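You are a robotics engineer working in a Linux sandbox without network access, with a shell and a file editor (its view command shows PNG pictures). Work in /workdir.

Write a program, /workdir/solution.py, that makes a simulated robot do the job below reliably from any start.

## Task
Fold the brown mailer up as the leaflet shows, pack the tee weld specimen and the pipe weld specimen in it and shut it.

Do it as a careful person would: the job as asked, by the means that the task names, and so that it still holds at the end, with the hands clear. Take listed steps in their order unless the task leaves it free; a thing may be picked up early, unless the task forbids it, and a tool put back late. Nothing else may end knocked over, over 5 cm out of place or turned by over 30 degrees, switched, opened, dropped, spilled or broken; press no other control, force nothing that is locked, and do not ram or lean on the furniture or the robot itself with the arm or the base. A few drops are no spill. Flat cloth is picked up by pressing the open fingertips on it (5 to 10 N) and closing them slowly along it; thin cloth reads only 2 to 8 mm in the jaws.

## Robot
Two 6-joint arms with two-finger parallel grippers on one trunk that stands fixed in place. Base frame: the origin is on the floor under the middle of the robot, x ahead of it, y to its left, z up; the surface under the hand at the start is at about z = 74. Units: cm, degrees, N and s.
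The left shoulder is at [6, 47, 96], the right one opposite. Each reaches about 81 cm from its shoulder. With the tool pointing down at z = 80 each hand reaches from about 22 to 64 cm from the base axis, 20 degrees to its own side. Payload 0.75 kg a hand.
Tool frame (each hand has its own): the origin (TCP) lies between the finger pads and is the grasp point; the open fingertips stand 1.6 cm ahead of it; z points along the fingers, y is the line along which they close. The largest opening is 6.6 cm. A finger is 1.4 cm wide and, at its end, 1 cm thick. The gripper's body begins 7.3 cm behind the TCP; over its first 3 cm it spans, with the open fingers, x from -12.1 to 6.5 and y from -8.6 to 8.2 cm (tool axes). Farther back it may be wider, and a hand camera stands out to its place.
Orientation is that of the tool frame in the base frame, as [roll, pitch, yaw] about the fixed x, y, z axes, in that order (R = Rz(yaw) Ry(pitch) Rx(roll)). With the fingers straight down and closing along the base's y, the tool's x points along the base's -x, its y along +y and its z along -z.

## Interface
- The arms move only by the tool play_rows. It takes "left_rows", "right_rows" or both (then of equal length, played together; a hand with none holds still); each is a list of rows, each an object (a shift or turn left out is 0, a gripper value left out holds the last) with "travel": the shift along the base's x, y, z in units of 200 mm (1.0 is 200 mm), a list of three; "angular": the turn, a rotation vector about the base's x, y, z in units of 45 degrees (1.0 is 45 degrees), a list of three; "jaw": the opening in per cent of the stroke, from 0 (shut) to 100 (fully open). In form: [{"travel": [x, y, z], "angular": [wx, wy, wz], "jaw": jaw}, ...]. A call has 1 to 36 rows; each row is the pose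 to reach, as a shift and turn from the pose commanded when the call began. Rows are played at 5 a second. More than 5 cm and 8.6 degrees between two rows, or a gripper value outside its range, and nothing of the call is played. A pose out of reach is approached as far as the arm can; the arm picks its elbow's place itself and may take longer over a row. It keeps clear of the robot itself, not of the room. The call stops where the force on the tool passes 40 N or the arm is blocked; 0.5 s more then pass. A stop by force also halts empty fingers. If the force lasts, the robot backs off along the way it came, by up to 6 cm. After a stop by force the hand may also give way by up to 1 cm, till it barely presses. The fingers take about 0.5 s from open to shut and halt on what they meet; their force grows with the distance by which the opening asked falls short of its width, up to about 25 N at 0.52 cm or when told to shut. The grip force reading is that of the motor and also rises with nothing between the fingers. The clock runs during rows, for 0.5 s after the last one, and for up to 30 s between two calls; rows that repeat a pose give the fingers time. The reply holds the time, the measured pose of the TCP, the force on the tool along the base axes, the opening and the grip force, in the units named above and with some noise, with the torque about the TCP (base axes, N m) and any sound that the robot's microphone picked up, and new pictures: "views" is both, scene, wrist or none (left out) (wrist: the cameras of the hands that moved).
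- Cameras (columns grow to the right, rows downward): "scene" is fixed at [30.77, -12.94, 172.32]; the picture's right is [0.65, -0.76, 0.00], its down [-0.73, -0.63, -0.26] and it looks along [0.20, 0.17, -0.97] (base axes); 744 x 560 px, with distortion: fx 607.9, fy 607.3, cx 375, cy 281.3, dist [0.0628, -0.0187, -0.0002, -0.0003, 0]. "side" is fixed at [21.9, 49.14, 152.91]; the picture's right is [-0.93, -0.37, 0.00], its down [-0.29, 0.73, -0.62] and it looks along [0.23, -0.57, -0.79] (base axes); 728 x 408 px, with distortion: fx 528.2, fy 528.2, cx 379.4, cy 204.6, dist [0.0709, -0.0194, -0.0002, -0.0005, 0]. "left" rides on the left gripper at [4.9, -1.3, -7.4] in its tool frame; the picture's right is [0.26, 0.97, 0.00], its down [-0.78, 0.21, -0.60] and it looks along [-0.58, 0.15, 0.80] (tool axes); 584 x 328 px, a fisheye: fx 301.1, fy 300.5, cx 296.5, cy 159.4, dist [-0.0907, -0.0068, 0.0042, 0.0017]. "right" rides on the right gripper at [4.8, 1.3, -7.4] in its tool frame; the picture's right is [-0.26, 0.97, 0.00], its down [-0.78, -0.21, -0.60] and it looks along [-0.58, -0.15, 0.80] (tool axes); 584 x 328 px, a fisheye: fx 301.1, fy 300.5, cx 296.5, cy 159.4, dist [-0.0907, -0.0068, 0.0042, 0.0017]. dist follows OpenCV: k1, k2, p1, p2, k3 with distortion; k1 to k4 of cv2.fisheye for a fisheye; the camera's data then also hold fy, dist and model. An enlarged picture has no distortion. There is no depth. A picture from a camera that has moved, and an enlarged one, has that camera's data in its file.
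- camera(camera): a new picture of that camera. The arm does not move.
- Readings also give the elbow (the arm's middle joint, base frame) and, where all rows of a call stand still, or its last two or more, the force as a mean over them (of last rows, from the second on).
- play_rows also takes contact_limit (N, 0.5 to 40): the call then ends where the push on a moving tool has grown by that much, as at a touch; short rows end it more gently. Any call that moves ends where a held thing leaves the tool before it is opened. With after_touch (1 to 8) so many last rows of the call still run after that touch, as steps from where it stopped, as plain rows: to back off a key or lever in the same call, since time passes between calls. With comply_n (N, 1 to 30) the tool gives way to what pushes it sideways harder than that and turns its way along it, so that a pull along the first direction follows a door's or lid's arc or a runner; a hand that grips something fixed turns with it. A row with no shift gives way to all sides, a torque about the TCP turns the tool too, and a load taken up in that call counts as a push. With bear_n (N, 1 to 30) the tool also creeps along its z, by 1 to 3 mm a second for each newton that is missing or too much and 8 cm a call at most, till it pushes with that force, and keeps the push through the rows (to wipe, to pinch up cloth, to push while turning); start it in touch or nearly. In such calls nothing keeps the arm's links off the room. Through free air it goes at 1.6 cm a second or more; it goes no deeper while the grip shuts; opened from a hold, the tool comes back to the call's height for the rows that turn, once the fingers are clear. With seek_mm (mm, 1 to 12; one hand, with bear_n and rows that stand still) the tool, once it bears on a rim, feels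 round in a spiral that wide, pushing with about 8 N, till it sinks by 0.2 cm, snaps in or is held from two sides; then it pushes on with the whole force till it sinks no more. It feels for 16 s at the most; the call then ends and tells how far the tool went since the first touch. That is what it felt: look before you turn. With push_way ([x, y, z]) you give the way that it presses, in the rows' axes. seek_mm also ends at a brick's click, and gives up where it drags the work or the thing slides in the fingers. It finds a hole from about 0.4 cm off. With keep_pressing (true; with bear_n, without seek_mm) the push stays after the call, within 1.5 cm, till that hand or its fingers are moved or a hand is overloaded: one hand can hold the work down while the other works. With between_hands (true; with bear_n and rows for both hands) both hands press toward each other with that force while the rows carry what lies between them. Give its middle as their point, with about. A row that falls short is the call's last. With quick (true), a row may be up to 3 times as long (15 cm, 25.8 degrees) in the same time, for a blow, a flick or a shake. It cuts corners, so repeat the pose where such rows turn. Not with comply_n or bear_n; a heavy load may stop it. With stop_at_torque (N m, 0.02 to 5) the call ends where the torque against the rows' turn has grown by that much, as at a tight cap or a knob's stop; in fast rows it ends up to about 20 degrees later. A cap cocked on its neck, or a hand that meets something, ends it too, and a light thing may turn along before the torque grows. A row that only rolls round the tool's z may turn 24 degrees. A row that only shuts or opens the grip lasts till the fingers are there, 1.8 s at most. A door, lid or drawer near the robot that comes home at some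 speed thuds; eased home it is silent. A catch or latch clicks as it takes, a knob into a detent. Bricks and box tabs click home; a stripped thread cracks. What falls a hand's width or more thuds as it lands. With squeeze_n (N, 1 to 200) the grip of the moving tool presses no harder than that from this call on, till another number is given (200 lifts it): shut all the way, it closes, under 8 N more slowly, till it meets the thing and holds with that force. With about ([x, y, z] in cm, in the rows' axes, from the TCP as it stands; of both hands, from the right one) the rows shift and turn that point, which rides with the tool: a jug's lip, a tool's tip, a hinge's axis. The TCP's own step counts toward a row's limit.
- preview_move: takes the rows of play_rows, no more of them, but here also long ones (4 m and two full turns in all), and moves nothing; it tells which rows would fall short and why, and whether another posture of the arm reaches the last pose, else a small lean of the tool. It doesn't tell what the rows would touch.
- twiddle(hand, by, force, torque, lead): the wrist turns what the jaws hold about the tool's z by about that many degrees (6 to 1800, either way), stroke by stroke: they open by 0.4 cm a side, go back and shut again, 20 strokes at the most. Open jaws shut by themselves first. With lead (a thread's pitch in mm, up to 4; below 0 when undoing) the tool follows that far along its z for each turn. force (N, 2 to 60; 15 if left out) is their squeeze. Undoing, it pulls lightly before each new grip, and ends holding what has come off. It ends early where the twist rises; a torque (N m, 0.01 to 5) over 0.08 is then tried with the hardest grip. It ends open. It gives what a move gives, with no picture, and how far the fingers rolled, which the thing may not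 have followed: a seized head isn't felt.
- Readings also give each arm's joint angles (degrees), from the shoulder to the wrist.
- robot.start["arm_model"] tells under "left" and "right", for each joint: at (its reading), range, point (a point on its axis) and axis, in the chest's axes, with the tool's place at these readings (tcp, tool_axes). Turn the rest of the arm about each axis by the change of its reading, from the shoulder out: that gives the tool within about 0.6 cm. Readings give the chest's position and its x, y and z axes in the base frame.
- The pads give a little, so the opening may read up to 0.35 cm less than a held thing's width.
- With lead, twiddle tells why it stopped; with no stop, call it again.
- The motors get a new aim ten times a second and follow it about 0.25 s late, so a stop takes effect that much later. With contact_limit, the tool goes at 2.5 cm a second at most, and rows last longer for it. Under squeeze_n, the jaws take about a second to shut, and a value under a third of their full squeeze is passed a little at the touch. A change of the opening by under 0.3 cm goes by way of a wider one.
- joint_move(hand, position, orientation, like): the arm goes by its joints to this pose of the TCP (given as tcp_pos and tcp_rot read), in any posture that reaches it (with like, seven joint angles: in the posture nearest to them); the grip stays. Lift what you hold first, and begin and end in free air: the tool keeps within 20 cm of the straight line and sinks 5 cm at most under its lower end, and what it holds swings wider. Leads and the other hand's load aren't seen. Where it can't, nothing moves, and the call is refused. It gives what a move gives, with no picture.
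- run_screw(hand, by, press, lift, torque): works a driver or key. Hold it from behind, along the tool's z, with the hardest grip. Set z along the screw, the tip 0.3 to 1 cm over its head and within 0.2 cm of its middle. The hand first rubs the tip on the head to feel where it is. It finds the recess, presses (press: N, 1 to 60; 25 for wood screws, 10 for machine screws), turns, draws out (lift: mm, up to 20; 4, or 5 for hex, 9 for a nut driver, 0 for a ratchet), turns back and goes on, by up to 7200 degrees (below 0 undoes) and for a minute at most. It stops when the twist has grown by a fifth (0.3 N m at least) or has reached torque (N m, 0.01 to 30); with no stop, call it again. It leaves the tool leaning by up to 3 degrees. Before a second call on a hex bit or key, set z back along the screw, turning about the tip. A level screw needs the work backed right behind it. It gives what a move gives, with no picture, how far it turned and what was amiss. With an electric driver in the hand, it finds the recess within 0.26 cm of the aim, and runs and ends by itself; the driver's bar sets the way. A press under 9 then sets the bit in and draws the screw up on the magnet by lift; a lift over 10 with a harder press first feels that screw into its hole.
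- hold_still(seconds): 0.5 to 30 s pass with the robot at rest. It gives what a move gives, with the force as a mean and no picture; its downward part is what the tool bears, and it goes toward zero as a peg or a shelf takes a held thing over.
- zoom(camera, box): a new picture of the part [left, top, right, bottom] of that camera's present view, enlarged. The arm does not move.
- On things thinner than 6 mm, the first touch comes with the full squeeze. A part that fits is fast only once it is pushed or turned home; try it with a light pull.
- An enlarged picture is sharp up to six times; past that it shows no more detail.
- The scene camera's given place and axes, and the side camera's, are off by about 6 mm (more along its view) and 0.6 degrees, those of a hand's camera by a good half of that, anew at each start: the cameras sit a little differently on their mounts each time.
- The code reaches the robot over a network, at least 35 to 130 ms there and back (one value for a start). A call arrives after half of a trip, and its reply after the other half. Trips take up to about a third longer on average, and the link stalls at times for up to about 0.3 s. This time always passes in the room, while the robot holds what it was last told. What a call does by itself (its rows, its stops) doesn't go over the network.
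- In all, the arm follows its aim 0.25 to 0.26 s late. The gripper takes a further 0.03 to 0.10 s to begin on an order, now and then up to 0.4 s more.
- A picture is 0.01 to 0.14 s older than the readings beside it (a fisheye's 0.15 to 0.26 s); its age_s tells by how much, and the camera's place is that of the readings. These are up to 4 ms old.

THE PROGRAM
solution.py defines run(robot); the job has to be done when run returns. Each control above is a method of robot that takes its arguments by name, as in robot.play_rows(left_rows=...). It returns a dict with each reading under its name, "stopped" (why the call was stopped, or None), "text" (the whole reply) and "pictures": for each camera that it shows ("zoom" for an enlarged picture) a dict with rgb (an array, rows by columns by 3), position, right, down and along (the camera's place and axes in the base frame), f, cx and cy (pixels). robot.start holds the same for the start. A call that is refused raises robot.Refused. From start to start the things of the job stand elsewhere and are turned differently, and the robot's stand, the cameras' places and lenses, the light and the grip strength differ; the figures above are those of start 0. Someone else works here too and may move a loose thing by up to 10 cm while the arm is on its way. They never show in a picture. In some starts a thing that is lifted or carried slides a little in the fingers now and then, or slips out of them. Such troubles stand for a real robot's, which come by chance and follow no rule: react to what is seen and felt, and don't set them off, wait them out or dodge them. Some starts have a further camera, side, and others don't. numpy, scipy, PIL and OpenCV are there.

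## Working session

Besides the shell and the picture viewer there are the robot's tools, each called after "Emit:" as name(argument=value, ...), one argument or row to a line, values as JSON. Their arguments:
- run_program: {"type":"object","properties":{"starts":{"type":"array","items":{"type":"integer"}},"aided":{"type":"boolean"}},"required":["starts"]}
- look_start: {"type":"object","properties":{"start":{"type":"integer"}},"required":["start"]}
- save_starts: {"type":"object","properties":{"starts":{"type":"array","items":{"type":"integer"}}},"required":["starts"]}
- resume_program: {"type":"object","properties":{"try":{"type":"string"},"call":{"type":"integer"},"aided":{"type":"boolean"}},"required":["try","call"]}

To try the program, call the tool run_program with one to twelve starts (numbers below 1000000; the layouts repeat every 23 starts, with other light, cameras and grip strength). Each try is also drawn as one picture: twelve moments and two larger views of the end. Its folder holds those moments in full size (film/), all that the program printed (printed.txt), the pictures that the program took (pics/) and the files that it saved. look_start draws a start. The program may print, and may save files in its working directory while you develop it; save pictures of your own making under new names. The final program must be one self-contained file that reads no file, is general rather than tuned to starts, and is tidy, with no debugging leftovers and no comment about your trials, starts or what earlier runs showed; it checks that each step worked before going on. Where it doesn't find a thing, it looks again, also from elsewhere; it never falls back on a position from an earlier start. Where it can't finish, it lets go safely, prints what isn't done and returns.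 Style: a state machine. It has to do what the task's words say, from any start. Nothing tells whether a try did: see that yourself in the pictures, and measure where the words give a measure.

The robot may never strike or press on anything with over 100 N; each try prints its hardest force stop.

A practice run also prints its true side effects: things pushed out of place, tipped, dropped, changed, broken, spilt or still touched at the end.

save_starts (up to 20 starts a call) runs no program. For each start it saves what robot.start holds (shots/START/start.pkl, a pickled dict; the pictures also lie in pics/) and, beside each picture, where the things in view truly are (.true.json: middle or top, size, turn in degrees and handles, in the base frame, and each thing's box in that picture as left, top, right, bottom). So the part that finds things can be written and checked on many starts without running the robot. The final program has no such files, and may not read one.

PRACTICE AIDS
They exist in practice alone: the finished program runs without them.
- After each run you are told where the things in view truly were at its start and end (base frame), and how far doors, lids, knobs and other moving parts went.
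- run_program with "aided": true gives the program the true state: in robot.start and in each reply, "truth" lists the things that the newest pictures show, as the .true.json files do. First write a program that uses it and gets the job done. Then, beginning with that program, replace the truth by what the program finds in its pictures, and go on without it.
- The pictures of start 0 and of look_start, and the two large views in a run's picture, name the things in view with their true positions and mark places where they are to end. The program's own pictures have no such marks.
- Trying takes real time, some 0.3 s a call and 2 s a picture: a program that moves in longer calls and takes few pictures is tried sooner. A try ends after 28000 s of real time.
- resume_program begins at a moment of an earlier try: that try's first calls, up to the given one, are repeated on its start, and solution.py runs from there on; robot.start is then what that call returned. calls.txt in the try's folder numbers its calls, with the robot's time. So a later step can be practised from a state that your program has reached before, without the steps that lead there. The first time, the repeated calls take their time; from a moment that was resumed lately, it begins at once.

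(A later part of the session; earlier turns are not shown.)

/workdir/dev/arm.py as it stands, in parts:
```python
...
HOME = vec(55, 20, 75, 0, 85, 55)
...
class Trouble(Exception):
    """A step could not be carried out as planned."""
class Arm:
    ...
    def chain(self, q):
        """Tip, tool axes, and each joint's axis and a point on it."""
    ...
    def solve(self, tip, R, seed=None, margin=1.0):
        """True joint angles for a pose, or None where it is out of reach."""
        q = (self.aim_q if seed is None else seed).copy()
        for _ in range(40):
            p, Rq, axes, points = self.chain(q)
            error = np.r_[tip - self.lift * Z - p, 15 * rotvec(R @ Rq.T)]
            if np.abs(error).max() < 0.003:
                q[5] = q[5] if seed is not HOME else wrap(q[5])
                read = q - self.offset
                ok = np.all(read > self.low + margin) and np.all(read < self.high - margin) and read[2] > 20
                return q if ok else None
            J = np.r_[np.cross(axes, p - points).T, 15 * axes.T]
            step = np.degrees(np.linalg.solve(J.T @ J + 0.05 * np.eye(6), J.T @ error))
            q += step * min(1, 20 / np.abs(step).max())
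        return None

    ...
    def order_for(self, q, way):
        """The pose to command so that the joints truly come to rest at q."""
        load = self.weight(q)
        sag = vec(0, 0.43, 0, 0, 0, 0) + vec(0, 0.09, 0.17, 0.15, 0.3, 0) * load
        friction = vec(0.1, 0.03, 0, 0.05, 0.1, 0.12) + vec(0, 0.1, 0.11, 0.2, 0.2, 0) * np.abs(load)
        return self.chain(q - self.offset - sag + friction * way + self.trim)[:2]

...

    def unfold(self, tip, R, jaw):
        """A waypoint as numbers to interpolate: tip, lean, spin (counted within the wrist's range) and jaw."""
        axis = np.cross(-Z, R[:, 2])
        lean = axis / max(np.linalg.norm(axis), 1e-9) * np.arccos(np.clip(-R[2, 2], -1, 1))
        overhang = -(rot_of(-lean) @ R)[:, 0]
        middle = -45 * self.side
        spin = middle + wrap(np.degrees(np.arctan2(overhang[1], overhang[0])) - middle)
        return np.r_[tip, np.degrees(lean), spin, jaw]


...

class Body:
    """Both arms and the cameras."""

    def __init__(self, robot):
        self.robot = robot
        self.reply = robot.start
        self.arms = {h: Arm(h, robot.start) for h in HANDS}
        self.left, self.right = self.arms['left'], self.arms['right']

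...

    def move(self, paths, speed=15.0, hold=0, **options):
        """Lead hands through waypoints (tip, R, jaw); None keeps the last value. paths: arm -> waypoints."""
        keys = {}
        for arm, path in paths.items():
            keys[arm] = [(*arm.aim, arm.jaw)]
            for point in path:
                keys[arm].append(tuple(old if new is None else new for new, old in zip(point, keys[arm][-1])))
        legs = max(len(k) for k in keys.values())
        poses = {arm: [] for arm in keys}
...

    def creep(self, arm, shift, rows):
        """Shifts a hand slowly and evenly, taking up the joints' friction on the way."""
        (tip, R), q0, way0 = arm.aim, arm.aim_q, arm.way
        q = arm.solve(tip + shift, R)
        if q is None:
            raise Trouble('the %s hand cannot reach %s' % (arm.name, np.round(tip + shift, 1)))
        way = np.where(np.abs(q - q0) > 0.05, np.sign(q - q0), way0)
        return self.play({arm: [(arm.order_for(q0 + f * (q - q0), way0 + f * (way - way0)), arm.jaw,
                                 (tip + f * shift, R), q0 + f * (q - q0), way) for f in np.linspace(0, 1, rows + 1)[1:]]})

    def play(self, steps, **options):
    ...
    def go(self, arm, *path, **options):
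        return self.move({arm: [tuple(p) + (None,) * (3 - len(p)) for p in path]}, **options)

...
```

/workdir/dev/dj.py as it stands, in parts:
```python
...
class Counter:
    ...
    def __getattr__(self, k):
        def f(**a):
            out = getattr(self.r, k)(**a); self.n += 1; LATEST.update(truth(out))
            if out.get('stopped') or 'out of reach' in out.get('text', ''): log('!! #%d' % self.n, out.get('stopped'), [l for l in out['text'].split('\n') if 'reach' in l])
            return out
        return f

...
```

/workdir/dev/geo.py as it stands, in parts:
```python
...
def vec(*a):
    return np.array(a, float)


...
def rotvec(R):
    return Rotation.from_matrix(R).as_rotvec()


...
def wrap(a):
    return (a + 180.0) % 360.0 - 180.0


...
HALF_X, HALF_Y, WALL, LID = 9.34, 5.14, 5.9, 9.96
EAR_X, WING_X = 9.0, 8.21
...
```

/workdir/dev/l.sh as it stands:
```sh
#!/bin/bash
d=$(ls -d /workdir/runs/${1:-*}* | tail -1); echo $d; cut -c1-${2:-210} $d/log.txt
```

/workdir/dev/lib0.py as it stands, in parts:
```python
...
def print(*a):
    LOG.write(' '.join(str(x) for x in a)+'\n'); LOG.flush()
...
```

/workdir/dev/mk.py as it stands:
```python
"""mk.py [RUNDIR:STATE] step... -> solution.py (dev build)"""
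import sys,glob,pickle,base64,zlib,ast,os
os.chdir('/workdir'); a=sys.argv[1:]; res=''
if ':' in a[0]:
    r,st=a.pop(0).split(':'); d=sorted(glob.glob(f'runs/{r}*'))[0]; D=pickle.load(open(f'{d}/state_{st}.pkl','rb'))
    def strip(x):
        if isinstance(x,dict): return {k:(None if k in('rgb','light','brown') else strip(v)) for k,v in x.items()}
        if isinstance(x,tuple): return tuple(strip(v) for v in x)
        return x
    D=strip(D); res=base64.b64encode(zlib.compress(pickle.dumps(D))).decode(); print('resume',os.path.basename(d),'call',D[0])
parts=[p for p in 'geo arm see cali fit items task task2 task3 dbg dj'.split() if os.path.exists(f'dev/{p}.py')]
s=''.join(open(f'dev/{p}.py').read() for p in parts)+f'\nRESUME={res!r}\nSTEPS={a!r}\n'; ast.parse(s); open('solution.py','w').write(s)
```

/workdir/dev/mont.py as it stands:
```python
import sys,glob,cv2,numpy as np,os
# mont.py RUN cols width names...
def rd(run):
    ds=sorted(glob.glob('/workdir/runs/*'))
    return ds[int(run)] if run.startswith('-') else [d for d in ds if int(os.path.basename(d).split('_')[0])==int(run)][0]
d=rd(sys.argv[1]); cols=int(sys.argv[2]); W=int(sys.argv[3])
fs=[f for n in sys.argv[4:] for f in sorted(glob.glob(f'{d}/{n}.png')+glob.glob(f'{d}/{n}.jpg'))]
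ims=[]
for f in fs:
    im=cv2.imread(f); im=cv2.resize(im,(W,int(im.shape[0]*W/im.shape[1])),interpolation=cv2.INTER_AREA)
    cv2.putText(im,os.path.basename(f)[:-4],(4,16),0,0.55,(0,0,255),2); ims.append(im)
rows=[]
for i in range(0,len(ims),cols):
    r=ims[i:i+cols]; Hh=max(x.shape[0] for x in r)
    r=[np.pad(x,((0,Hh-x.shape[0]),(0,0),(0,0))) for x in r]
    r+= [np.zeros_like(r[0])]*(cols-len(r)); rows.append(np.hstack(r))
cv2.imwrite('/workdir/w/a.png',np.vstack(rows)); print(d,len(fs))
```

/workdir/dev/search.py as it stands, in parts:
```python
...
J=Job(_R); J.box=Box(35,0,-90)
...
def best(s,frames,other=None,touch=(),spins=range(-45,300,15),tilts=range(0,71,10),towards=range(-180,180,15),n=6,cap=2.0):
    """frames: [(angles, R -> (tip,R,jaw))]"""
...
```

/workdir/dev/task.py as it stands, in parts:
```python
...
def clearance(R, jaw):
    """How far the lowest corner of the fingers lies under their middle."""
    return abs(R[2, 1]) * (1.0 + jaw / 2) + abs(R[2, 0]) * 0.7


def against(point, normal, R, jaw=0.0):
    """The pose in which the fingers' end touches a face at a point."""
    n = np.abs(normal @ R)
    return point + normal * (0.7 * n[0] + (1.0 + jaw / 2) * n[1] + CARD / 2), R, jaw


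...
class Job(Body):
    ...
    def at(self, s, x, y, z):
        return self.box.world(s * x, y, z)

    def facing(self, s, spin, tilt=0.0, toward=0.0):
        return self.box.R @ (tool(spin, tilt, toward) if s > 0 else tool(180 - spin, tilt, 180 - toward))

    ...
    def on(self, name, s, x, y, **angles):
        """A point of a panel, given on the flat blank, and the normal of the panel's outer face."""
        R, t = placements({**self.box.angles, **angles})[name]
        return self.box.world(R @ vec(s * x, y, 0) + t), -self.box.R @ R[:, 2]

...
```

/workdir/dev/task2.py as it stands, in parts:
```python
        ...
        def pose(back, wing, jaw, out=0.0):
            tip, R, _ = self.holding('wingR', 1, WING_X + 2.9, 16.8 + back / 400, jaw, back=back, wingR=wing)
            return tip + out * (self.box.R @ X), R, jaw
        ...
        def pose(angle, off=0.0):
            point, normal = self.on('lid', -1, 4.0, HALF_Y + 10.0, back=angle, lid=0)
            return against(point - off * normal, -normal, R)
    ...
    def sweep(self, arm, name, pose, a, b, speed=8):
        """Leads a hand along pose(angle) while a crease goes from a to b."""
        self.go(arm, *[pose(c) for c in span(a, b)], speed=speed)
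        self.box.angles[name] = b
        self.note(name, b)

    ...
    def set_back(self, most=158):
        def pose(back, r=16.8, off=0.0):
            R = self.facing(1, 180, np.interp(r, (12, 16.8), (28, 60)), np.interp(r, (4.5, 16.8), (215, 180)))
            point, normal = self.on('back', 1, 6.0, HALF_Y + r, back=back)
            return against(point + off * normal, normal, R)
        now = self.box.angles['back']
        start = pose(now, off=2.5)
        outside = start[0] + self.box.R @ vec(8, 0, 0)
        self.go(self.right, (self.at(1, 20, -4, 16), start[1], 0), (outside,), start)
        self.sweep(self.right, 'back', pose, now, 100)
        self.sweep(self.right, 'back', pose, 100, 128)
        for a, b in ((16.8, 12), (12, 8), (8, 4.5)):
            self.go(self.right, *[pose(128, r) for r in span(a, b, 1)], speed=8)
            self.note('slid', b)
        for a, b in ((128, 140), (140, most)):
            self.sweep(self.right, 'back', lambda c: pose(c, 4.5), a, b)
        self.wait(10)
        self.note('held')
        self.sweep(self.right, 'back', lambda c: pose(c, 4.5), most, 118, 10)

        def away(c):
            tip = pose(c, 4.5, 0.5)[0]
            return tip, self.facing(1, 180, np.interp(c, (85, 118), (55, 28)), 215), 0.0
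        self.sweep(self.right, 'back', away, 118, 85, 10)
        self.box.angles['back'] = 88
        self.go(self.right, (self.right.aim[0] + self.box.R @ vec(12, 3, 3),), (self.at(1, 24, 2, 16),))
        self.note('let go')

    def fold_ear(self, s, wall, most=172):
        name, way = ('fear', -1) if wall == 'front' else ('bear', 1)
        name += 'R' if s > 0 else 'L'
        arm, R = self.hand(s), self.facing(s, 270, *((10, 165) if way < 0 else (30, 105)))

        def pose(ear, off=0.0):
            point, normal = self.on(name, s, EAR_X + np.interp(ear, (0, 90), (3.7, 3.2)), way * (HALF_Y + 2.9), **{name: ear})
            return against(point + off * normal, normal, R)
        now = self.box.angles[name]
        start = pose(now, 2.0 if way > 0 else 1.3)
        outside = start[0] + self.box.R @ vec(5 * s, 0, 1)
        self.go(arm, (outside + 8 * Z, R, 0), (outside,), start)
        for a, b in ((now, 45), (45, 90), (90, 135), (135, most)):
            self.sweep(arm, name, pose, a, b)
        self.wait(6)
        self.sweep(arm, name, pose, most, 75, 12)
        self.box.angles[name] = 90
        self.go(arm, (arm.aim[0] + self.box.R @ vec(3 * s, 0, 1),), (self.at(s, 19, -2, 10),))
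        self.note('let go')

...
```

```bash
cd /workdir; cat > /tmp/s1.py <<'EOF'
exec(open('/workdir/dev/search.py').read())
J.box.x=36.5
J.box.angles.update(back=88,front=88,fearR=90)
name,sg='bearR',1
for h in (2.0,2.9):
  fr=lambda A:[({name:a},lambda R,a=a,r=r,o=o:(lambda p,n:against(p+o*n,n,R))(*J.on(name,1,EAR_X+r,sg*(HALF_Y+h),**{name:a}))) for a,r,o in A]
  print(h); best(1,fr([(155,2.6,0),(0,3.6,1.3),(60,3.2,0),(100,2.8,0),(130,2.6,0)]),None,[name],n=7,tilts=range(45,76,5),towards=range(145,181,5))
EOF
cat > /tmp/s2.py <<'EOF'
exec(open('/workdir/dev/search.py').read())
J.box.x=36.5
H=(J.at(-1,17.4,0,0.5),J.facing(-1,0,18,180),6.6)
J.box.angles.update(front=88)
fr=lambda A:[(dict(back=a),lambda R,a=a,r=r,o=o:(lambda p,n:against(p+o*n,n,R))(*J.on('back',1,6.5,HALF_Y+r,back=a))) for a,r,o in A]
for A in([(90,4.6,0.3),(110,4.5,0),(150,4.4,0),(128,9,0),(128,13,0),(128,16.8,0)],[(55,16.8,0),(55,16.8,2.5),(90,16.8,0),(128,16.8,0)]):
    print(A); best(1,fr(A),H,['back','lid','tuck'],tilts=range(30,71,5),towards=range(180,241,10),spins=range(150,301,15),n=7)
EOF
python3 /tmp/s1.py > /tmp/o1 & python3 /tmp/s2.py > /tmp/o2; wait; cat /tmp/o1 /tmp/o2
```

```text
2.0
  0.8 rai/wingR@1 spin 75 tilt 50 toward 155 q2 37 q5 26 q6 -76
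  0.8 rai/wingR@1 spin 270 tilt 50 toward 160 q2 37 q5 28 q6 100
  0.8 bul/wingR@0 spin 165 tilt 60 toward 165 q2 42 q5 43 q6 -159
  0.7 rai/wingR@1 spin 270 tilt 50 toward 155 q2 37 q5 26 q6 89
  0.7 rai/wingR@0 spin 75 tilt 50 toward 160 q2 37 q5 28 q6 -65
  0.6 rai/wingR@1 spin 60 tilt 50 toward 150 q2 36 q5 25 q6 -74
  0.6 fis/wingR@0 spin 270 tilt 50 toward 150 q2 36 q5 24 q6 77
2.9
  1.1 bul/wingR@0 spin 60 tilt 50 toward 145 q2 34 q5 23 q6 -85
  1.0 rai/table@1 spin 60 tilt 55 toward 150 q2 36 q5 32 q6 -78
  0.9 rai/wingR@0 spin 60 tilt 50 toward 150 q2 35 q5 23 q6 -72
  0.9 fis/wingR@0 spin 270 tilt 55 toward 150 q2 36 q5 31 q6 72
  0.8 bul/wingR@0 spin 75 tilt 50 toward 155 q2 35 q5 25 q6 -74
  0.8 fis/wingR@0 spin 270 tilt 50 toward 160 q2 36 q5 27 q6 102
  0.8 rai/table@1 spin 60 tilt 55 toward 145 q2 36 q5 31 q6 -89
[(90, 4.6, 0.3), (110, 4.5, 0), (150, 4.4, 0), (128, 9, 0), (128, 13, 0), (128, 16.8, 0)]
  1.0 rai/table@2 spin 180 tilt 60 toward 220 q2 63 q5 76 q6 -81
  1.0 bul/wingR@0 spin 240 tilt 60 toward 220 q2 63 q5 76 q6 -141
  1.0 bul/wingR@0 spin 255 tilt 60 toward 220 q2 63 q5 76 q6 -156
  0.9 tip/wingR@4 spin 285 tilt 55 toward 210 q2 54 q5 65 q6 164
  0.9 tip/wingR@3 spin 195 tilt 60 toward 220 q2 63 q5 76 q6 -96
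  0.9 tip/wingR@4 spin 210 tilt 60 toward 220 q2 63 q5 76 q6 -111
  0.9 tip/wingR@4 spin 225 tilt 60 toward 220 q2 63 q5 76 q6 -126
[(55, 16.8, 0), (55, 16.8, 2.5), (90, 16.8, 0), (128, 16.8, 0)]
  1.9 tip/wingR@3 spin 150 tilt 60 toward 180 q2 44 q5 43 q6 -78
  1.9 roo/tuck@0 spin 165 tilt 60 toward 190 q2 51 q5 51 q6 -81
  1.9 roo/tuck@0 spin 165 tilt 60 toward 200 q2 58 q5 59 q6 -68
  1.9 roo/tuck@0 spin 225 tilt 60 toward 200 q2 58 q5 59 q6 -128
  1.9 tip/wingR@3 spin 165 tilt 65 toward 200 q2 60 q5 62 q6 -71
  1.9 tip/wingR@3 spin 165 tilt 70 toward 200 q2 62 q5 66 q6 -74
  1.8 roo/tuck@0 spin 150 tilt 55 toward 180 q2 43 q5 38 q6 -71
```

```bash
cd /workdir; python3 - <<'EOF'
s=open('dev/task2.py').read()
s=s.replace("R = self.facing(1, 180, np.interp(r, (12, 16.8), (28, 60)), np.interp(r, (4.5, 16.8), (215, 180)))","R = self.facing(1, 240, 58, np.interp(r, (12, 16.8), (214, 195)))")
s=s.replace("self.on('back', 1, 6.0, HALF_Y + r, back=back)","self.on('back', 1, 6.2, HALF_Y + r, back=back)")
a=s.index("        self.sweep(self.right, 'back', lambda c: pose(c, 4.5), most, 118, 10)"); b=s.index("        self.box.angles['back'] = 88")
s=s[:a]+"        self.sweep(self.right, 'back', lambda c: pose(c, 4.5), most, 85, 10)\n"+s[b:]
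s=s.replace("vec(12, 3, 3),), (self.at(1, 24, 2, 16),))","vec(11, 2, 2),), (self.at(1, 21, 0, 10),))")
s=s.replace("self.facing(s, 270, *((10, 165) if way < 0 else (30, 105)))","self.facing(s, *((240, 45, 180) if way < 0 else (270, 53, 156)))")
s=s.replace("np.interp(ear, (0, 90), (3.7, 3.2))","np.interp(ear, (0, 130), (3.6, 2.7))")
s=s.replace("start = pose(now, 2.0 if way > 0 else 1.3)","start = pose(now, 1.4)").replace("most=172","most=166")
s=s.replace("self.go(arm, (outside + 8 * Z, R, 0), (outside,), start)","self.go(arm, (outside + self.box.R @ vec(3 * s, 0, 4), R, 0), (outside,), start)")
s=s.replace("self.go(arm, (arm.aim[0] + self.box.R @ vec(3 * s, 0, 1),), (self.at(s, 19, -2, 10),))","self.go(arm, (self.at(s, 20, 0, 8),))")
open('dev/task2.py','w').write(s)
EOF
python3 dev/mk.py 017:lift_wing lift_lid raise_front "hold_flap(-1)" set_front set_back "fold_ear(1,'back')" "fold_ear(1,'front')" "unhold(-1)"; python3 dev/mock.py 14; tail -3 w/mock/log.txt | cut -c1-200
```

```text
resume 017_start14 call 100
calls 150 pictures 6 time 110

lift_lid: r.tip/wingR -0.6#113(1.0); 
raise_front: r.tip/front -0.3#129(0.9); r.root/front 0.1#130(1.0); 
    raise Trouble('the %s hand cannot reach %s' % (arm.name, np.round(tip, 1)))
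sol.Trouble: the right hand cannot reach [ 32.5 -20.   90. ]
```

```bash
cd /workdir; cat > /tmp/s1.py <<'EOF'
exec(open('/workdir/dev/search.py').read())
J.box.x=36.5; A=J.right; print(A.low,A.high)
for p in((20,-4,16),(16,12,14),(6,14,14),(6,-4,14),(6,3,4),(13,7,3),(20,0,8)):
  for o in((240,58,195),(240,58,180),(270,53,156),(240,45,180)):
    q=A.solve(J.at(1,*p),J.facing(1,*o),HOME,-50); print(p,o,q)
EOF
python3 /tmp/s1.py
```

```text
[-175. -104.    2. -175. -105. -175.] [175.  70. 178. 175. 126. 175.]
(20, -4, 16) (240, 58, 195) [  16.6   13.2  125.1   68.5   65.6 -178.2]
(20, -4, 16) (240, 58, 180) [ 18.2   6.8 135.3  81.7  54.5 165.8]
(20, -4, 16) (270, 53, 156) [ 30.   -4.2 145.4 105.1  29.1 115.1]
(20, -4, 16) (240, 45, 180) [  23.9    2.2  130.9   63.6   46.1 -172.3]
(16, 12, 14) (240, 58, 195) [  15.8   39.5   82.6   62.4   73.  -162.7]
(16, 12, 14) (240, 58, 180) [  16.7   32.1   96.7   72.2   58.5 -179. ]
(16, 12, 14) (270, 53, 156) [ 23.3  22.1 111.2  86.3  32.9 131.3]
(16, 12, 14) (240, 45, 180) [  20.4   29.4   92.7   54.7   54.2 -162. ]
(6, 14, 14) (240, 58, 195) [  25.4   49.7   62.6   62.6   69.9 -149.5]
(6, 14, 14) (240, 58, 180) [  27.    41.    79.7   71.1   53.  -166.5]
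(6, 14, 14) (270, 53, 156) [ 34.   31.6  93.9  77.3  25.7 149.4]
(6, 14, 14) (240, 45, 180) [  30.1   40.1   73.3   50.2   52.7 -146.8]
(6, -4, 14) (240, 58, 195) [  36.8   24.6  110.7   79.3   53.2 -170.5]
(6, -4, 14) (240, 58, 180) [ 40.6  19.3 120.5  97.   40.4 169. ]
(6, -4, 14) (270, 53, 156) [ 52.3  13.  126.8 137.4  16.2  99.1]
(6, -4, 14) (240, 45, 180) [  44.2   16.8  114.4   67.6   33.2 -159.9]
(6, 3, 4) (240, 58, 195) [  31.4   46.    94.5   79.4   55.8 -177.5]
(6, 3, 4) (240, 58, 180) [ 34.1  41.2 106.  -80.8 -45.3 -21. ]
(6, 3, 4) (270, 53, 156) [ 43.6  34.9 116.1 139.4  27.8  89.2]
(6, 3, 4) (240, 45, 180) [  37.6   37.4  102.5   77.4   35.  -177.4]
(13, 7, 3) (240, 58, 195) [  21.2   48.    92.7   72.5   62.1 -179.6]
(13, 7, 3) (240, 58, 180) [ 22.7  43.  105.1  89.8  51.4 158.5]
(13, 7, 3) (270, 53, 156) [ 30.9  35.7 118.2 125.   34.1  92.8]
(13, 7, 3) (240, 45, 180) [ 26.6  38.5 103.2  73.2  41.3 177.1]
(20, 0, 8) (240, 58, 195) [ 14.8  30.6 117.   71.4  63.5 171.7]
(20, 0, 8) (240, 58, 180) [ 15.9  26.  127.8  88.3  54.6 151.3]
(20, 0, 8) (270, 53, 156) [ 25.6  17.7 140.2 123.1  38.2  89.1]
(20, 0, 8) (240, 45, 180) [ 21.1  20.1 125.9  74.3  43.2 169.6]
```

```bash
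cd /workdir; python3 - <<'EOF'
s=open('dev/arm.py').read()
a=s.index("    def unfold("); b=s.index("class Body")
s=s[:a]+'''    def between(self, a, b, f):
        """The stop a share f along a leg: the tip goes straight and the wrist's joints turn evenly."""
        tip, jaw, q = (a[i] + f * (b[i] - a[i]) for i in (0, 2, 3))
        for _ in range(12):
            p, R, axes, points = self.chain(q)
            error = tip - self.lift * Z - p
            if np.abs(error).max() < 0.003:
                return tip, R, jaw, q
            q[:3] += np.clip(np.degrees(np.linalg.solve(np.cross(axes[:3], p - points[:3]).T, error)), -10, 10)
        raise Trouble('the %s hand cannot pass %s' % (self.name, np.round(tip, 1)))


'''+s[b:]
s=s.replace("""                q[5] = q[5] if seed is not HOME else wrap(q[5])
                read = q - self.offset
""","""                if seed is HOME:
                    q[3:] = wrap(q[3:] if q[4] > 0 else q[3:] * (1, -1, 1) + (180, 0, 180))
                    return self.solve(tip, R, q, margin)
                read = q - self.offset
""")
a=s.index("    def move(self"); b=s.index("    def creep")
s=s[:a]+'''    def move(self, paths, speed=None, hold=0, **options):
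        """Leads hands through waypoints (tip, R, jaw); None keeps the last value. paths: arm -> waypoints.

        Without a speed it is a move through free air, on which the wrist may unwind.
        """
        keys = {}
        for arm, path in paths.items():
            keys[arm] = [(*arm.aim, arm.jaw, arm.aim_q)]
            for point in path:
                last = keys[arm][-1]
                tip, R, jaw = (old if new is None else new for new, old in zip(point, last))
                q = arm.solve(tip, R, last[3] if speed else HOME)
                if q is None:
                    raise Trouble('the %s hand cannot reach %s' % (arm.name, np.round(tip, 1)))
                keys[arm].append((tip, R, jaw, q))
        speed = speed or 16.0
        stops = {arm: [] for arm in keys}
        for i in range(1, max(len(k) for k in keys.values())):
            ends = {arm: [k[min(j, len(k) - 1)] for j in (i - 1, i)] for arm, k in keys.items()}
            need = 1
            for arm, (a, b) in ends.items():
                axes = [arm.chain(a[3] + f * (b[3] - a[3]))[1] for f in np.linspace(0, 1, 7)]
                turn = 6 * max(np.degrees(np.linalg.norm(rotvec(B @ A.T))) for A, B in zip(axes, axes[1:]))
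                need = max(need, np.linalg.norm(b[0] - a[0]) / (speed / 5), abs(b[2] - a[2]) / (speed / 4),
                           turn / min(speed / 2, 7.0), np.abs(b[3] - a[3]).max() / 9)
            n = int(np.ceil(need - 1e-6))
            for arm, (a, b) in ends.items():
                stops[arm] += [arm.between(a, b, (k + 1) / n) for k in range(n)]
        steps = {}
        for arm, row in stops.items():
            if np.linalg.norm(row[-1][0] - arm.aim[0]) > 12:
                arm.trim[:] = 0
            way, turned, steps[arm] = arm.way, arm.aim_q, []
            for tip, R, jaw, q in row + row[-1:] * hold:
                moved = np.abs(q - turned) > 0.05
                way, turned = np.where(moved, np.sign(q - turned), way), np.where(moved, q, turned)
                steps[arm].append((arm.order_for(q, way), jaw, (tip, R), q, way))
        return self.play(steps, **options)

'''+s[b:]
open('dev/arm.py','w').write(s)
s=open('dev/task2.py').read()
s=s.replace("R = self.facing(1, 240, 58, np.interp(r, (12, 16.8), (214, 195)))","R = self.facing(1, 190, 58, np.interp(r, (12, 16.8), (216, 195)))")
open('dev/task2.py','w').write(s)
EOF
cat > /tmp/s1.py <<'EOF'
exec(open('/workdir/dev/search.py').read())
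J.box.x=36.5
J.box.angles.update(back=88,front=88)
name,sg=(('bearR',1),('fearR',-1))[int(sys.argv[1])]
if sg<0: J.box.angles['bearR']=90
for h in (2.2,2.9):
  fr=lambda A:[({name:a},lambda R,a=a,r=r,o=o:(lambda p,n:against(p+o*n,n,R))(*J.on(name,1,EAR_X+r,sg*(HALF_Y+h),**{name:a}))) for a,r,o in A]
  print(name,h); best(1,fr([(160,2.7,0),(0,3.6,1.3),(60,3.2,0),(100,2.8,0),(130,2.7,0)]),None,[name],n=4,tilts=range(40,71,5),towards=range(145,211,5),spins=range(120,211,10))
EOF
python3 /tmp/s1.py 0 > /tmp/o1 & python3 /tmp/s1.py 1 > /tmp/o2; wait; cat /tmp/o1 /tmp/o2
```

```text
bearR 2.2
  0.5 rai/wingR@0 spin 170 tilt 60 toward 170 q2 42 q5 44 q6 -154
  0.4 rai/fearR@0 spin 170 tilt 60 toward 165 q2 41 q5 43 q6 -164
  0.3 bul/wingR@0 spin 150 tilt 55 toward 155 q2 38 q5 33 q6 -158
  0.2 bul/wingR@0 spin 140 tilt 55 toward 150 q2 38 q5 32 q6 -158
bearR 2.9
  0.7 bul/wingR@0 spin 170 tilt 65 toward 170 q2 43 q5 50 q6 -158
  0.6 rai/fearR@0 spin 160 tilt 60 toward 160 q2 39 q5 41 q6 -162
  0.5 bul/tuck@0 spin 150 tilt 55 toward 155 q2 37 q5 32 q6 -157
  0.5 rai/wingR@0 spin 160 tilt 55 toward 155 q2 37 q5 32 q6 -167
fearR 2.2
  1.1 tip/front@0 spin 170 tilt 55 toward 190 q2 40 q5 47 q6 -125
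  1.1 tip/front@0 spin 170 tilt 60 toward 190 q2 42 q5 52 q6 -131
  1.0 roo/front@0 spin 170 tilt 55 toward 185 q2 39 q5 45 q6 -134
  1.0 tip/front@0 spin 170 tilt 60 toward 185 q2 41 q5 50 q6 -139
fearR 2.9
  1.1 tip/front@0 spin 160 tilt 60 toward 185 q2 40 q5 50 q6 -128
  1.1 roo/front@0 spin 170 tilt 60 toward 185 q2 40 q5 50 q6 -138
  1.1 tip/front@0 spin 170 tilt 60 toward 190 q2 41 q5 52 q6 -130
  1.1 fis/table@1 spin 170 tilt 65 toward 190 q2 44 q5 57 q6 -134
```

```bash
cd /workdir; python3 - <<'EOF'
s=open('dev/task2.py').read()
s=s.replace("((240, 45, 180) if way < 0 else (270, 53, 156))","((165, 57, 187) if way < 0 else (65, 52, 151))")
open('dev/task2.py','w').write(s)
EOF
python3 dev/mk.py 017:lift_wing lift_lid raise_front "hold_flap(-1)" set_front set_back "fold_ear(1,'back')" "fold_ear(1,'front')" "unhold(-1)"; python3 dev/mock.py 14; tail -3 w/mock/log.txt | cut -c1-200
```

```text
resume 017_start14 call 100
calls 183 pictures 9 time 191

lift_lid: r.tip/wingR -0.6#113(1.0); 
raise_front: r.tip/front -0.3#129(0.9); r.root/front 0.1#130(1.0); 
set_back: r.rail/wingR -0.1#160(1.0); 
fold_ear(1,'back'): r.tip/bearR -0.0#163(0.3); 
== done fold_ear_1_'front' call 177 t 183.29999999999998
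LOOK #183 (36.5, -0.2, 74.1, -88.0, 0) front=88 back=88 fearR=90 bearR=90
== done unhold_-1 call 183 t 191.39999999999998
```

```bash
cd /workdir; sed -i "s/lambda c: pose(c, 4.5), most, 85, 10)/lambda c: pose(c, 4.5), most, 89, 10)/" dev/task2.py; python3 dev/mk.py 017:lift_wing lift_lid raise_front "hold_flap(-1)" set_front set_back "fold_ear(1,'back')" "fold_ear(1,'front')" "unhold(-1)"
```

```text
resume 017_start14 call 100
```

Emit:
resume_program(
  try="017_start14",
  call=100,
  aided=true,
)

```text
start 14: the program ran to its end; ended at 161 s after 7 calls; force stops 1, the hardest at 40 N; side effects: lab box right dust is still touched; picture: runs/030_start14/film.png
truly, at the start (base frame, cm): brown mailer middle [36.5, -0.2, 74.1], turned -88.0 degrees; tee weld specimen middle [54.1, -17.2, 74.8], turned -37.0 degrees; brown mailer inside top [36.9, -0.1, 74.3], turned -88.0 degrees; pipe weld specimen middle [53.1, 17.1, 74.8], turned 166.0 degrees; brown mailer left outer wall middle [36.0, 12.1, 74.1], turned to -0.0 degrees (shut 90.0, open 0.0); brown mailer left wall top middle [35.9, 15.4, 74.1], turned to -0.0 degrees (shut 90.0, open 0.0); brown mailer left back ear middle [44.0, 11.4, 74.1], turned to 0.0 degrees (shut 90.0, open 0.0); brown mailer left inner wall middle [35.8, 18.6, 74.1], turned to -0.0 degrees (shut 90.0, open 0.0); brown mailer left front ear middle [28.1, 10.8, 74.1], turned to -0.0 degrees (shut 90.0, open 0.0); brown mailer left lid wing middle [52.2, 10.8, 74.1], turned to 0.0 degrees (shut 90.0, open 0.0); brown mailer back wall middle [44.6, 0.2, 74.1], turned to -0.0 degrees (shut 90.0, open 0.0); brown mailer front wall middle [28.5, -0.5, 74.1], turned to -0.0 degrees (shut 90.0, open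 0.0); brown mailer right front ear middle [29.0, -11.7, 74.1], turned to -0.0 degrees (shut 90.0, open 0.0); brown mailer right wall top middle [37.1, -15.7, 74.1], turned to -0.0 degrees (shut 90.0, open 0.0); brown mailer right inner wall middle [37.3, -18.9, 74.1], turned to -0.0 degrees (shut 90.0, open 0.0); brown mailer lid middle [52.6, 0.5, 74.1], turned to -0.0 degrees (shut 90.0, open 0.0)
truly, at the end (base frame, cm): brown mailer middle [35.3, 0.1, 74.2], turned -87.0 degrees; tee weld specimen middle [54.1, -17.2, 74.8], turned -37.0 degrees; brown mailer inside top [35.7, 0.1, 74.3], turned -87.0 degrees; pipe weld specimen middle [53.1, 17.1, 74.8], turned 166.0 degrees; brown mailer right lid wing middle [51.9, -8.5, 75.8], turned to 51.0 degrees (shut 90.0, open 0.0); brown mailer left front ear middle [26.7, 10.9, 74.2], turned to 1.0 degrees (shut 90.0, open 0.0); brown mailer left outer wall middle [34.6, 12.4, 74.2], turned to 0.7 degrees (shut 90.0, open 0.0); brown mailer front wall middle [27.3, -0.3, 74.2], turned to 0.1 degrees (shut 90.0, open 0.0); brown mailer right back ear middle [43.9, -10.6, 74.2], turned to 0.1 degrees (shut 90.0, open 0.0); brown mailer left wall top middle [34.4, 15.7, 74.2], turned to 0.5 degrees (shut 90.0, open 0.0); brown mailer lid middle [51.4, 1.0, 74.1], turned to 0.0 degrees (shut 90.0, open 0.0); brown mailer left back ear middle [42.6, 11.8, 74.2], turned to 1.3 degrees (shut 90.0, open 0.0); brown mailer left inner wall middle [34.3, 18.9, 74.3], turned to -0.0 degrees (shut 90.0, open 0.0); brown mailer tuck flap middle [58.9, 1.5, 74.2], turned to 0.1 degrees (shut 90.0, open 0.0); brown mailer back wall middle [43.4, 0.6, 74.2], turned to -0.0 degrees (shut 90.0, open 0.0); brown mailer right outer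 wall middle [36.0, -12.2, 74.2], turned to 0.2 degrees (shut 90.0, open 0.0)
truly, parts that move: brown mailer left outer wall turns from 90 (shut) to 0 (open) degrees: -0 at the start, -0 to 0.7 on the way, 0.7 at the end; brown mailer left wall top turns from 90 (shut) to 0 (open) degrees: -0 at the start, -0 to 0.6 on the way, 0.5 at the end; brown mailer left back ear turns from 90 (shut) to 0 (open) degrees: 0 at the start, 0 to 1.4 on the way, 1.3 at the end; brown mailer left inner wall turns from 90 (shut) to 0 (open) degrees: -0 at the start, -0 to -0 on the way, -0 at the end; brown mailer left front ear turns from 90 (shut) to 0 (open) degrees: -0 at the start, -0 to 1 on the way, 1 at the end; brown mailer left lid wing turns from 90 (shut) to 0 (open) degrees: 0 at the start, 0 to 0 on the way, 0 at the end; brown mailer back wall turns from 90 (shut) to 0 (open) degrees: -0 at the start, -0 to -0 on the way, -0 at the end; brown mailer front wall turns from 90 (shut) to 0 (open) degrees: -0 at the start, -0 to 0.1 on the way, 0.1 at the end
```

```bash
cd /workdir; dev/l.sh
```

```text
/workdir/runs/030_start14
holder [(-0.1)] t155 #104 l[-6.44 -3.19  0.58] e[0.16 0.36 0.55] F[ 0  0 11] g0.0 r[13.   16.87  9.35] e[ 0.    0.07 -0.02] F[  5 -10   1] g3.9 | (35.1, 0.1, 74.1, -88.0, 0) wingR=24
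!! #107 stopped in row 8 (left hand): the force on the tool passed its limit at 40 N (the readings are from after the stop); the commanded pose is now the measured one []
 4.0), pose(0, 52, 0), speed=5, hold=2, squeeze_n=10)
    ~~~~~~~^^^^^^^^^^^^^^^^^^^^^^^^^^^^^^^^^^^^^^^^^^^^^^^^^^^^^^^^^^^^^^^^^^^^^^^^^^^^^^^^^^^^^^^^^^^^^^^^^^^^
  File "solution.py", line 438, in go
    return self.move({arm: [tuple(p) + (None,) * (3 - len(p)) for p in path]}, **options)
           ~~~~~~~~~^^^^^^^^^^^^^^^^^^^^^^^^^^^^^^^^^^^^^^^^^^^^^^^^^^^^^^^^^^^^^^^^^^^^^
  File "solution.py", line 404, in move
    return self.play(steps, **options)
           ~~~~~~~~~^^^^^^^^^^^^^^^^^^
  File "solution.py", line 1023, in play
    return super().play(steps, **k)
           ~~~~~~~~~~~~^^^^^^^^^^^^
  File "solution.py", line 434, in play
    raise Trouble(reply['stopped'] or 'a pose was out of reach')
<run_path>.Trouble: stopped in row 8 (left hand): the force on the tool passed its limit at 40 N (the readings are from after the stop); the commanded pose is now the measured one
```

```bash
cd /workdir; tail -8 runs/030*/calls.txt | cut -c1-400; ls runs/030*/film; python3 dev/mont.py 30 2 700 'film/1[01]*'; cut -c1-200 runs/019*/log.txt | head -5
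```

```text
100 146.3 s zoom
101 151.2 s play_rows
102 152.4 s play_rows
103 153.5 s hold_still
104 154.9 s play_rows
105 156.1 s play_rows
106 157.2 s hold_still
107 160.9 s play_rows
00_146s.png
01_146s.png
02_146s.png
03_155s.png
04_155s.png
05_155s.png
06_155s.png
07_155s.png
08_155s.png
09_161s.png
10_161s.png
11_161s.png
/workdir/runs/030_start14 2
holder [(-0.04)] t155 #104 l[-6.39 -3.12  0.63] e[0.11 0.08 0.46] F[-9 -5 11] g0.0 r[12.97 16.84  9.35] e[-0.02  0.04 -0.03] F[  5 -10   2] g4.0 | (35.1, 0.1, 74.1, -88.0, 0) wingR=24
wing gripped t162 #107 r[10.11 17.08  2.34] e[ 0.11  0.28 -0.04] F[ 5 -8  4] g0.4 | (35.4, 0.1, 74.2, -86.0, 0) wingR=46
lid 15 t164 #108 r[10.46 16.14  4.9 ] e[ 0.21  0.23 -0.2 ] F[-7 15 -7] g0.2 | (35.2, 0.0, 74.4, -87.0, 3) front=3 back=6 lid=4 wingR=45
lid 40 t167 #109 r[11.46 14.17  8.47] e[0.53 0.67 0.04] F[0 4 2] g0.2 | (35.1, -0.2, 75.0, -88.0, 9) front=9 back=17 lid=11 wingR=22 outerL=2
lid 70 t170 #110 r[11.91 10.46 11.19] e[0.83 0.84 0.14] F[ 5 -7  7] g0.2 | (35.0, -0.3, 74.8, -89.0, 7) front=7 back=52 lid=10 wingR=-8 outerL=2
```

View /workdir/w/a.png

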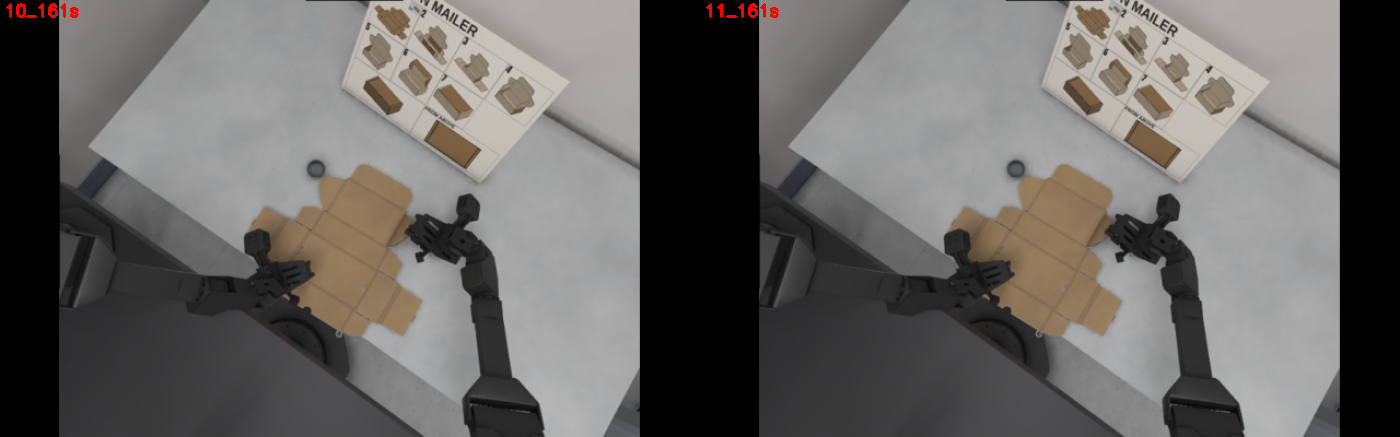

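```bash
cd /workdir; python3 - <<'EOF'
s=open('dev/dj.py').read()
s=s.replace("""[l for l in out['text'].split('\\n') if 'reach' in l])""","""[l for l in out['text'].split('\\n') if 'reach' in l], '\\n', {k: v for k, v in out.items() if 'force' in k or 'joint' in k or 'torque' in k})""")
open('dev/dj.py','w').write(s)
EOF
cat > /tmp/s1.py <<'EOF'
exec(open('/workdir/dev/search.py').read())
J.box.x=29
for x,y in eval(sys.argv[1]):
  fr=[(dict(back=a),lambda R:(J.at(-1,x,y,0.15+clearance(R,0)),R,0.)) for a in (97,75,50,25)]
  print(x,y); best(-1,fr,None,[],n=4,tilts=range(10,51,10),towards=range(90,211,15))
EOF
python3 /tmp/s1.py "(3,1),(3,-1)" > /tmp/o1 & python3 /tmp/s1.py "(5,0),(5,-1.5)" > /tmp/o2; wait; cat /tmp/o1 /tmp/o2;  python3 dev/mk.py 017:lift_wing lift_lid
```

```text
3 1
  0.0 rai/table@0 spin 45 tilt 50 toward 135 q2 37 q5 30 q6 -109
3 -1
  -0.1 rai/table@0 spin 60 tilt 50 toward 165 q2 36 q5 30 q6 -63
5 0
  0.0 rai/table@0 spin 75 tilt 50 toward 165 q2 35 q5 33 q6 -77
  -0.1 rai/lid@0 spin 60 tilt 50 toward 165 q2 35 q5 32 q6 -62
5 -1.5
  0.1 rai/trunk@0 spin 45 tilt 50 toward 165 q2 34 q5 33 q6 -50
  0.0 rai/table@0 spin 75 tilt 50 toward 165 q2 35 q5 33 q6 -80
  -0.1 rai/table@0 spin 60 tilt 50 toward 165 q2 34 q5 33 q6 -65
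  -0.1 rai/table@0 spin 75 tilt 50 toward 180 q2 36 q5 36 q6 -51
resume 017_start14 call 100
```

Emit:
resume_program(
  try="017_start14",
  call=100,
  aided=true,
)

```text
start 14: the program ran to its end; ended at 161 s after 7 calls; force stops 1, the hardest at 40 N; side effects: lab box right dust is still touched; picture: runs/031_start14/film.png
truly, at the start (base frame, cm): brown mailer middle [36.5, -0.2, 74.1], turned -88.0 degrees; tee weld specimen middle [54.1, -17.2, 74.8], turned -37.0 degrees; brown mailer inside top [36.9, -0.1, 74.3], turned -88.0 degrees; pipe weld specimen middle [53.1, 17.1, 74.8], turned 166.0 degrees; brown mailer left outer wall middle [36.0, 12.1, 74.1], turned to -0.0 degrees (shut 90.0, open 0.0); brown mailer left wall top middle [35.9, 15.4, 74.1], turned to -0.0 degrees (shut 90.0, open 0.0); brown mailer left back ear middle [44.0, 11.4, 74.1], turned to 0.0 degrees (shut 90.0, open 0.0); brown mailer left inner wall middle [35.8, 18.6, 74.1], turned to -0.0 degrees (shut 90.0, open 0.0); brown mailer left front ear middle [28.1, 10.8, 74.1], turned to -0.0 degrees (shut 90.0, open 0.0); brown mailer left lid wing middle [52.2, 10.8, 74.1], turned to 0.0 degrees (shut 90.0, open 0.0); brown mailer back wall middle [44.6, 0.2, 74.1], turned to -0.0 degrees (shut 90.0, open 0.0); brown mailer front wall middle [28.5, -0.5, 74.1], turned to -0.0 degrees (shut 90.0, open 0.0); brown mailer right front ear middle [29.0, -11.7, 74.1], turned to -0.0 degrees (shut 90.0, open 0.0); brown mailer right wall top middle [37.1, -15.7, 74.1], turned to -0.0 degrees (shut 90.0, open 0.0); brown mailer right inner wall middle [37.3, -18.9, 74.1], turned to -0.0 degrees (shut 90.0, open 0.0); brown mailer lid middle [52.6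, 0.5, 74.1], turned to -0.0 degrees (shut 90.0, open 0.0)
truly, at the end (base frame, cm): brown mailer middle [35.3, 0.1, 74.2], turned -87.0 degrees; tee weld specimen middle [54.1, -17.2, 74.8], turned -37.0 degrees; brown mailer inside top [35.7, 0.2, 74.3], turned -87.0 degrees; pipe weld specimen middle [53.1, 17.1, 74.8], turned 166.0 degrees; brown mailer right lid wing middle [51.9, -8.4, 75.8], turned to 50.8 degrees (shut 90.0, open 0.0); brown mailer left front ear middle [26.7, 10.9, 74.2], turned to 1.0 degrees (shut 90.0, open 0.0); brown mailer left outer wall middle [34.6, 12.4, 74.2], turned to 0.8 degrees (shut 90.0, open 0.0); brown mailer front wall middle [27.3, -0.3, 74.2], turned to 0.1 degrees (shut 90.0, open 0.0); brown mailer right back ear middle [43.9, -10.6, 74.2], turned to 0.1 degrees (shut 90.0, open 0.0); brown mailer left wall top middle [34.4, 15.7, 74.3], turned to 0.5 degrees (shut 90.0, open 0.0); brown mailer lid middle [51.3, 1.1, 74.1], turned to 0.0 degrees (shut 90.0, open 0.0); brown mailer left back ear middle [42.6, 11.8, 74.2], turned to 1.3 degrees (shut 90.0, open 0.0); brown mailer left inner wall middle [34.2, 18.9, 74.3], turned to -0.0 degrees (shut 90.0, open 0.0); brown mailer back wall middle [43.4, 0.6, 74.2], turned to -0.1 degrees (shut 90.0, open 0.0); brown mailer tuck flap middle [58.9, 1.6, 74.2], turned to 0.1 degrees (shut 90.0, open 0.0); brown mailer right outer wall middle [36.0, -12.1, 74.2], turned to 0.1 degrees (shut 90.0, open 0.0)
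truly, parts that move: brown mailer left outer wall turns from 90 (shut) to 0 (open) degrees: -0 at the start, -0 to 0.8 on the way, 0.8 at the end; brown mailer left wall top turns from 90 (shut) to 0 (open) degrees: -0 at the start, -0 to 0.6 on the way, 0.5 at the end; brown mailer left back ear turns from 90 (shut) to 0 (open) degrees: 0 at the start, 0 to 1.4 on the way, 1.3 at the end; brown mailer left inner wall turns from 90 (shut) to 0 (open) degrees: -0 at the start, -0 to -0 on the way, -0 at the end; brown mailer left front ear turns from 90 (shut) to 0 (open) degrees: -0 at the start, -0 to 1 on the way, 1 at the end; brown mailer left lid wing turns from 90 (shut) to 0 (open) degrees: 0 at the start, 0 to 0 on the way, 0 at the end; brown mailer back wall turns from 90 (shut) to 0 (open) degrees: -0 at the start, -0.1 to -0 on the way, -0.1 at the end; brown mailer front wall turns from 90 (shut) to 0 (open) degrees: -0 at the start, -0 to 0.1 on the way, 0.1 at the end
```

```bash
cd /workdir; dev/l.sh '' 500 | head -12
```

```text
/workdir/runs/031_start14
holder [(-0.1)] t155 #104 l[-6.44 -3.19  0.58] e[0.16 0.36 0.55] F[ 0  0 11] g0.0 r[13.   16.87  9.35] e[ 0.    0.07 -0.02] F[  5 -10   1] g3.9 | (35.1, 0.1, 74.1, -88.0, 0) wingR=24
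!! #107 stopped in row 8 (left hand): the force on the tool passed its limit at 40 N (the readings are from after the stop); the commanded pose is now the measured one [] 
 {'left_ft_force': [0.9, 0.5, 2.2], 'left_mean force': [-0.02, 0.55, 10.67], 'left_torque': [-0.19, -0.03, -0.19], 'left_gripper_force': 0.1, 'left_joint angles': [66.3, 36.1, 0.0, 102.4, -45.2, 34.6, 154.7], 'right_ft_force': [-0.4, -0.6, 2.2], 'right_mean force': [-9.21, -5.86, 3.64], 'right_torque': [0.23, -0.16, -0.07], 'right_gripper_force': 19.7, 'right_joint angles': [27.5, 52.4, 0.0, 69.8, 47.3, 49.5, -4.8], "right joints allow a turn about the tool's z of": [180.0, -170.0]}
 4.0), pose(0, 52, 0), speed=5, hold=2, squeeze_n=10)
    ~~~~~~~^^^^^^^^^^^^^^^^^^^^^^^^^^^^^^^^^^^^^^^^^^^^^^^^^^^^^^^^^^^^^^^^^^^^^^^^^^^^^^^^^^^^^^^^^^^^^^^^^^^^
  File "solution.py", line 438, in go
    return self.move({arm: [tuple(p) + (None,) * (3 - len(p)) for p in path]}, **options)
           ~~~~~~~~~^^^^^^^^^^^^^^^^^^^^^^^^^^^^^^^^^^^^^^^^^^^^^^^^^^^^^^^^^^^^^^^^^^^^^
  File "solution.py", line 404, in move
    return self.play(steps, **options)
           ~~~~~~~~~^^^^^^^^^^^^^^^^^^
```

```bash
cd /workdir; cat > /tmp/s1.py <<'EOF'
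exec(open('/workdir/dev/search.py').read())
J.box.x=29.5
for x,y in eval(sys.argv[1]):
  fr=[(dict(back=a),lambda R:(J.at(-1,x,y,0.15+clearance(R,0)),R,0.)) for a in (82,60,30)]
  print(x,y); best(-1,fr,None,[],n=4,tilts=range(0,41,5),towards=range(90,211,15))
EOF
python3 /tmp/s1.py "(3,0),(3,-1)" > /tmp/o1 & python3 /tmp/s1.py "(3,1),(3,-2)" > /tmp/o2; wait; cat /tmp/o1 /tmp/o2
```

```text
3 0
  0.7 rai/trunk@0 spin 60 tilt 30 toward 105 q2 38 q5 34 q6 141
  0.6 bul/wingL@0 spin 60 tilt 35 toward 120 q2 36 q5 24 q6 165
  0.5 bul/lid@0 spin 135 tilt 25 toward 135 q2 35 q5 18 q6 46
  0.4 rai/lid@0 spin -30 tilt 15 toward 120 q2 38 q5 35 q6 -163
3 -1
  0.4 rai/lid@0 spin 150 tilt 15 toward 150 q2 37 q5 30 q6 5
  0.4 bul/wingL@0 spin 60 tilt 25 toward 120 q2 36 q5 26 q6 132
  0.3 rai/trunk@0 spin -30 tilt 10 toward 120 q2 40 q5 41 q6 -168
  0.3 rai/trunk@0 spin 0 tilt 10 toward 120 q2 40 q5 41 q6 162
3 1
  0.9 bul/wingL@0 spin 60 tilt 35 toward 105 q2 39 q5 34 q6 152
  0.8 fis/trunk@0 spin 75 tilt 35 toward 90 q2 43 q5 46 q6 126
  0.8 bul/lid@0 spin 75 tilt 35 toward 105 q2 39 q5 34 q6 137
  0.8 fis/trunk@0 spin 60 tilt 40 toward 105 q2 40 q5 36 q6 163
3 -2
  0.9 bul/trunk@0 spin 225 tilt 30 toward 180 q2 34 q5 19 q6 -130
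  0.9 bul/trunk@0 spin 240 tilt 30 toward 195 q2 36 q5 29 q6 -140
  0.9 rai/lid@0 spin 225 tilt 35 toward 180 q2 34 q5 19 q6 -154
  0.7 rai/lid@0 spin 240 tilt 35 toward 195 q2 36 q5 30 q6 -154
```

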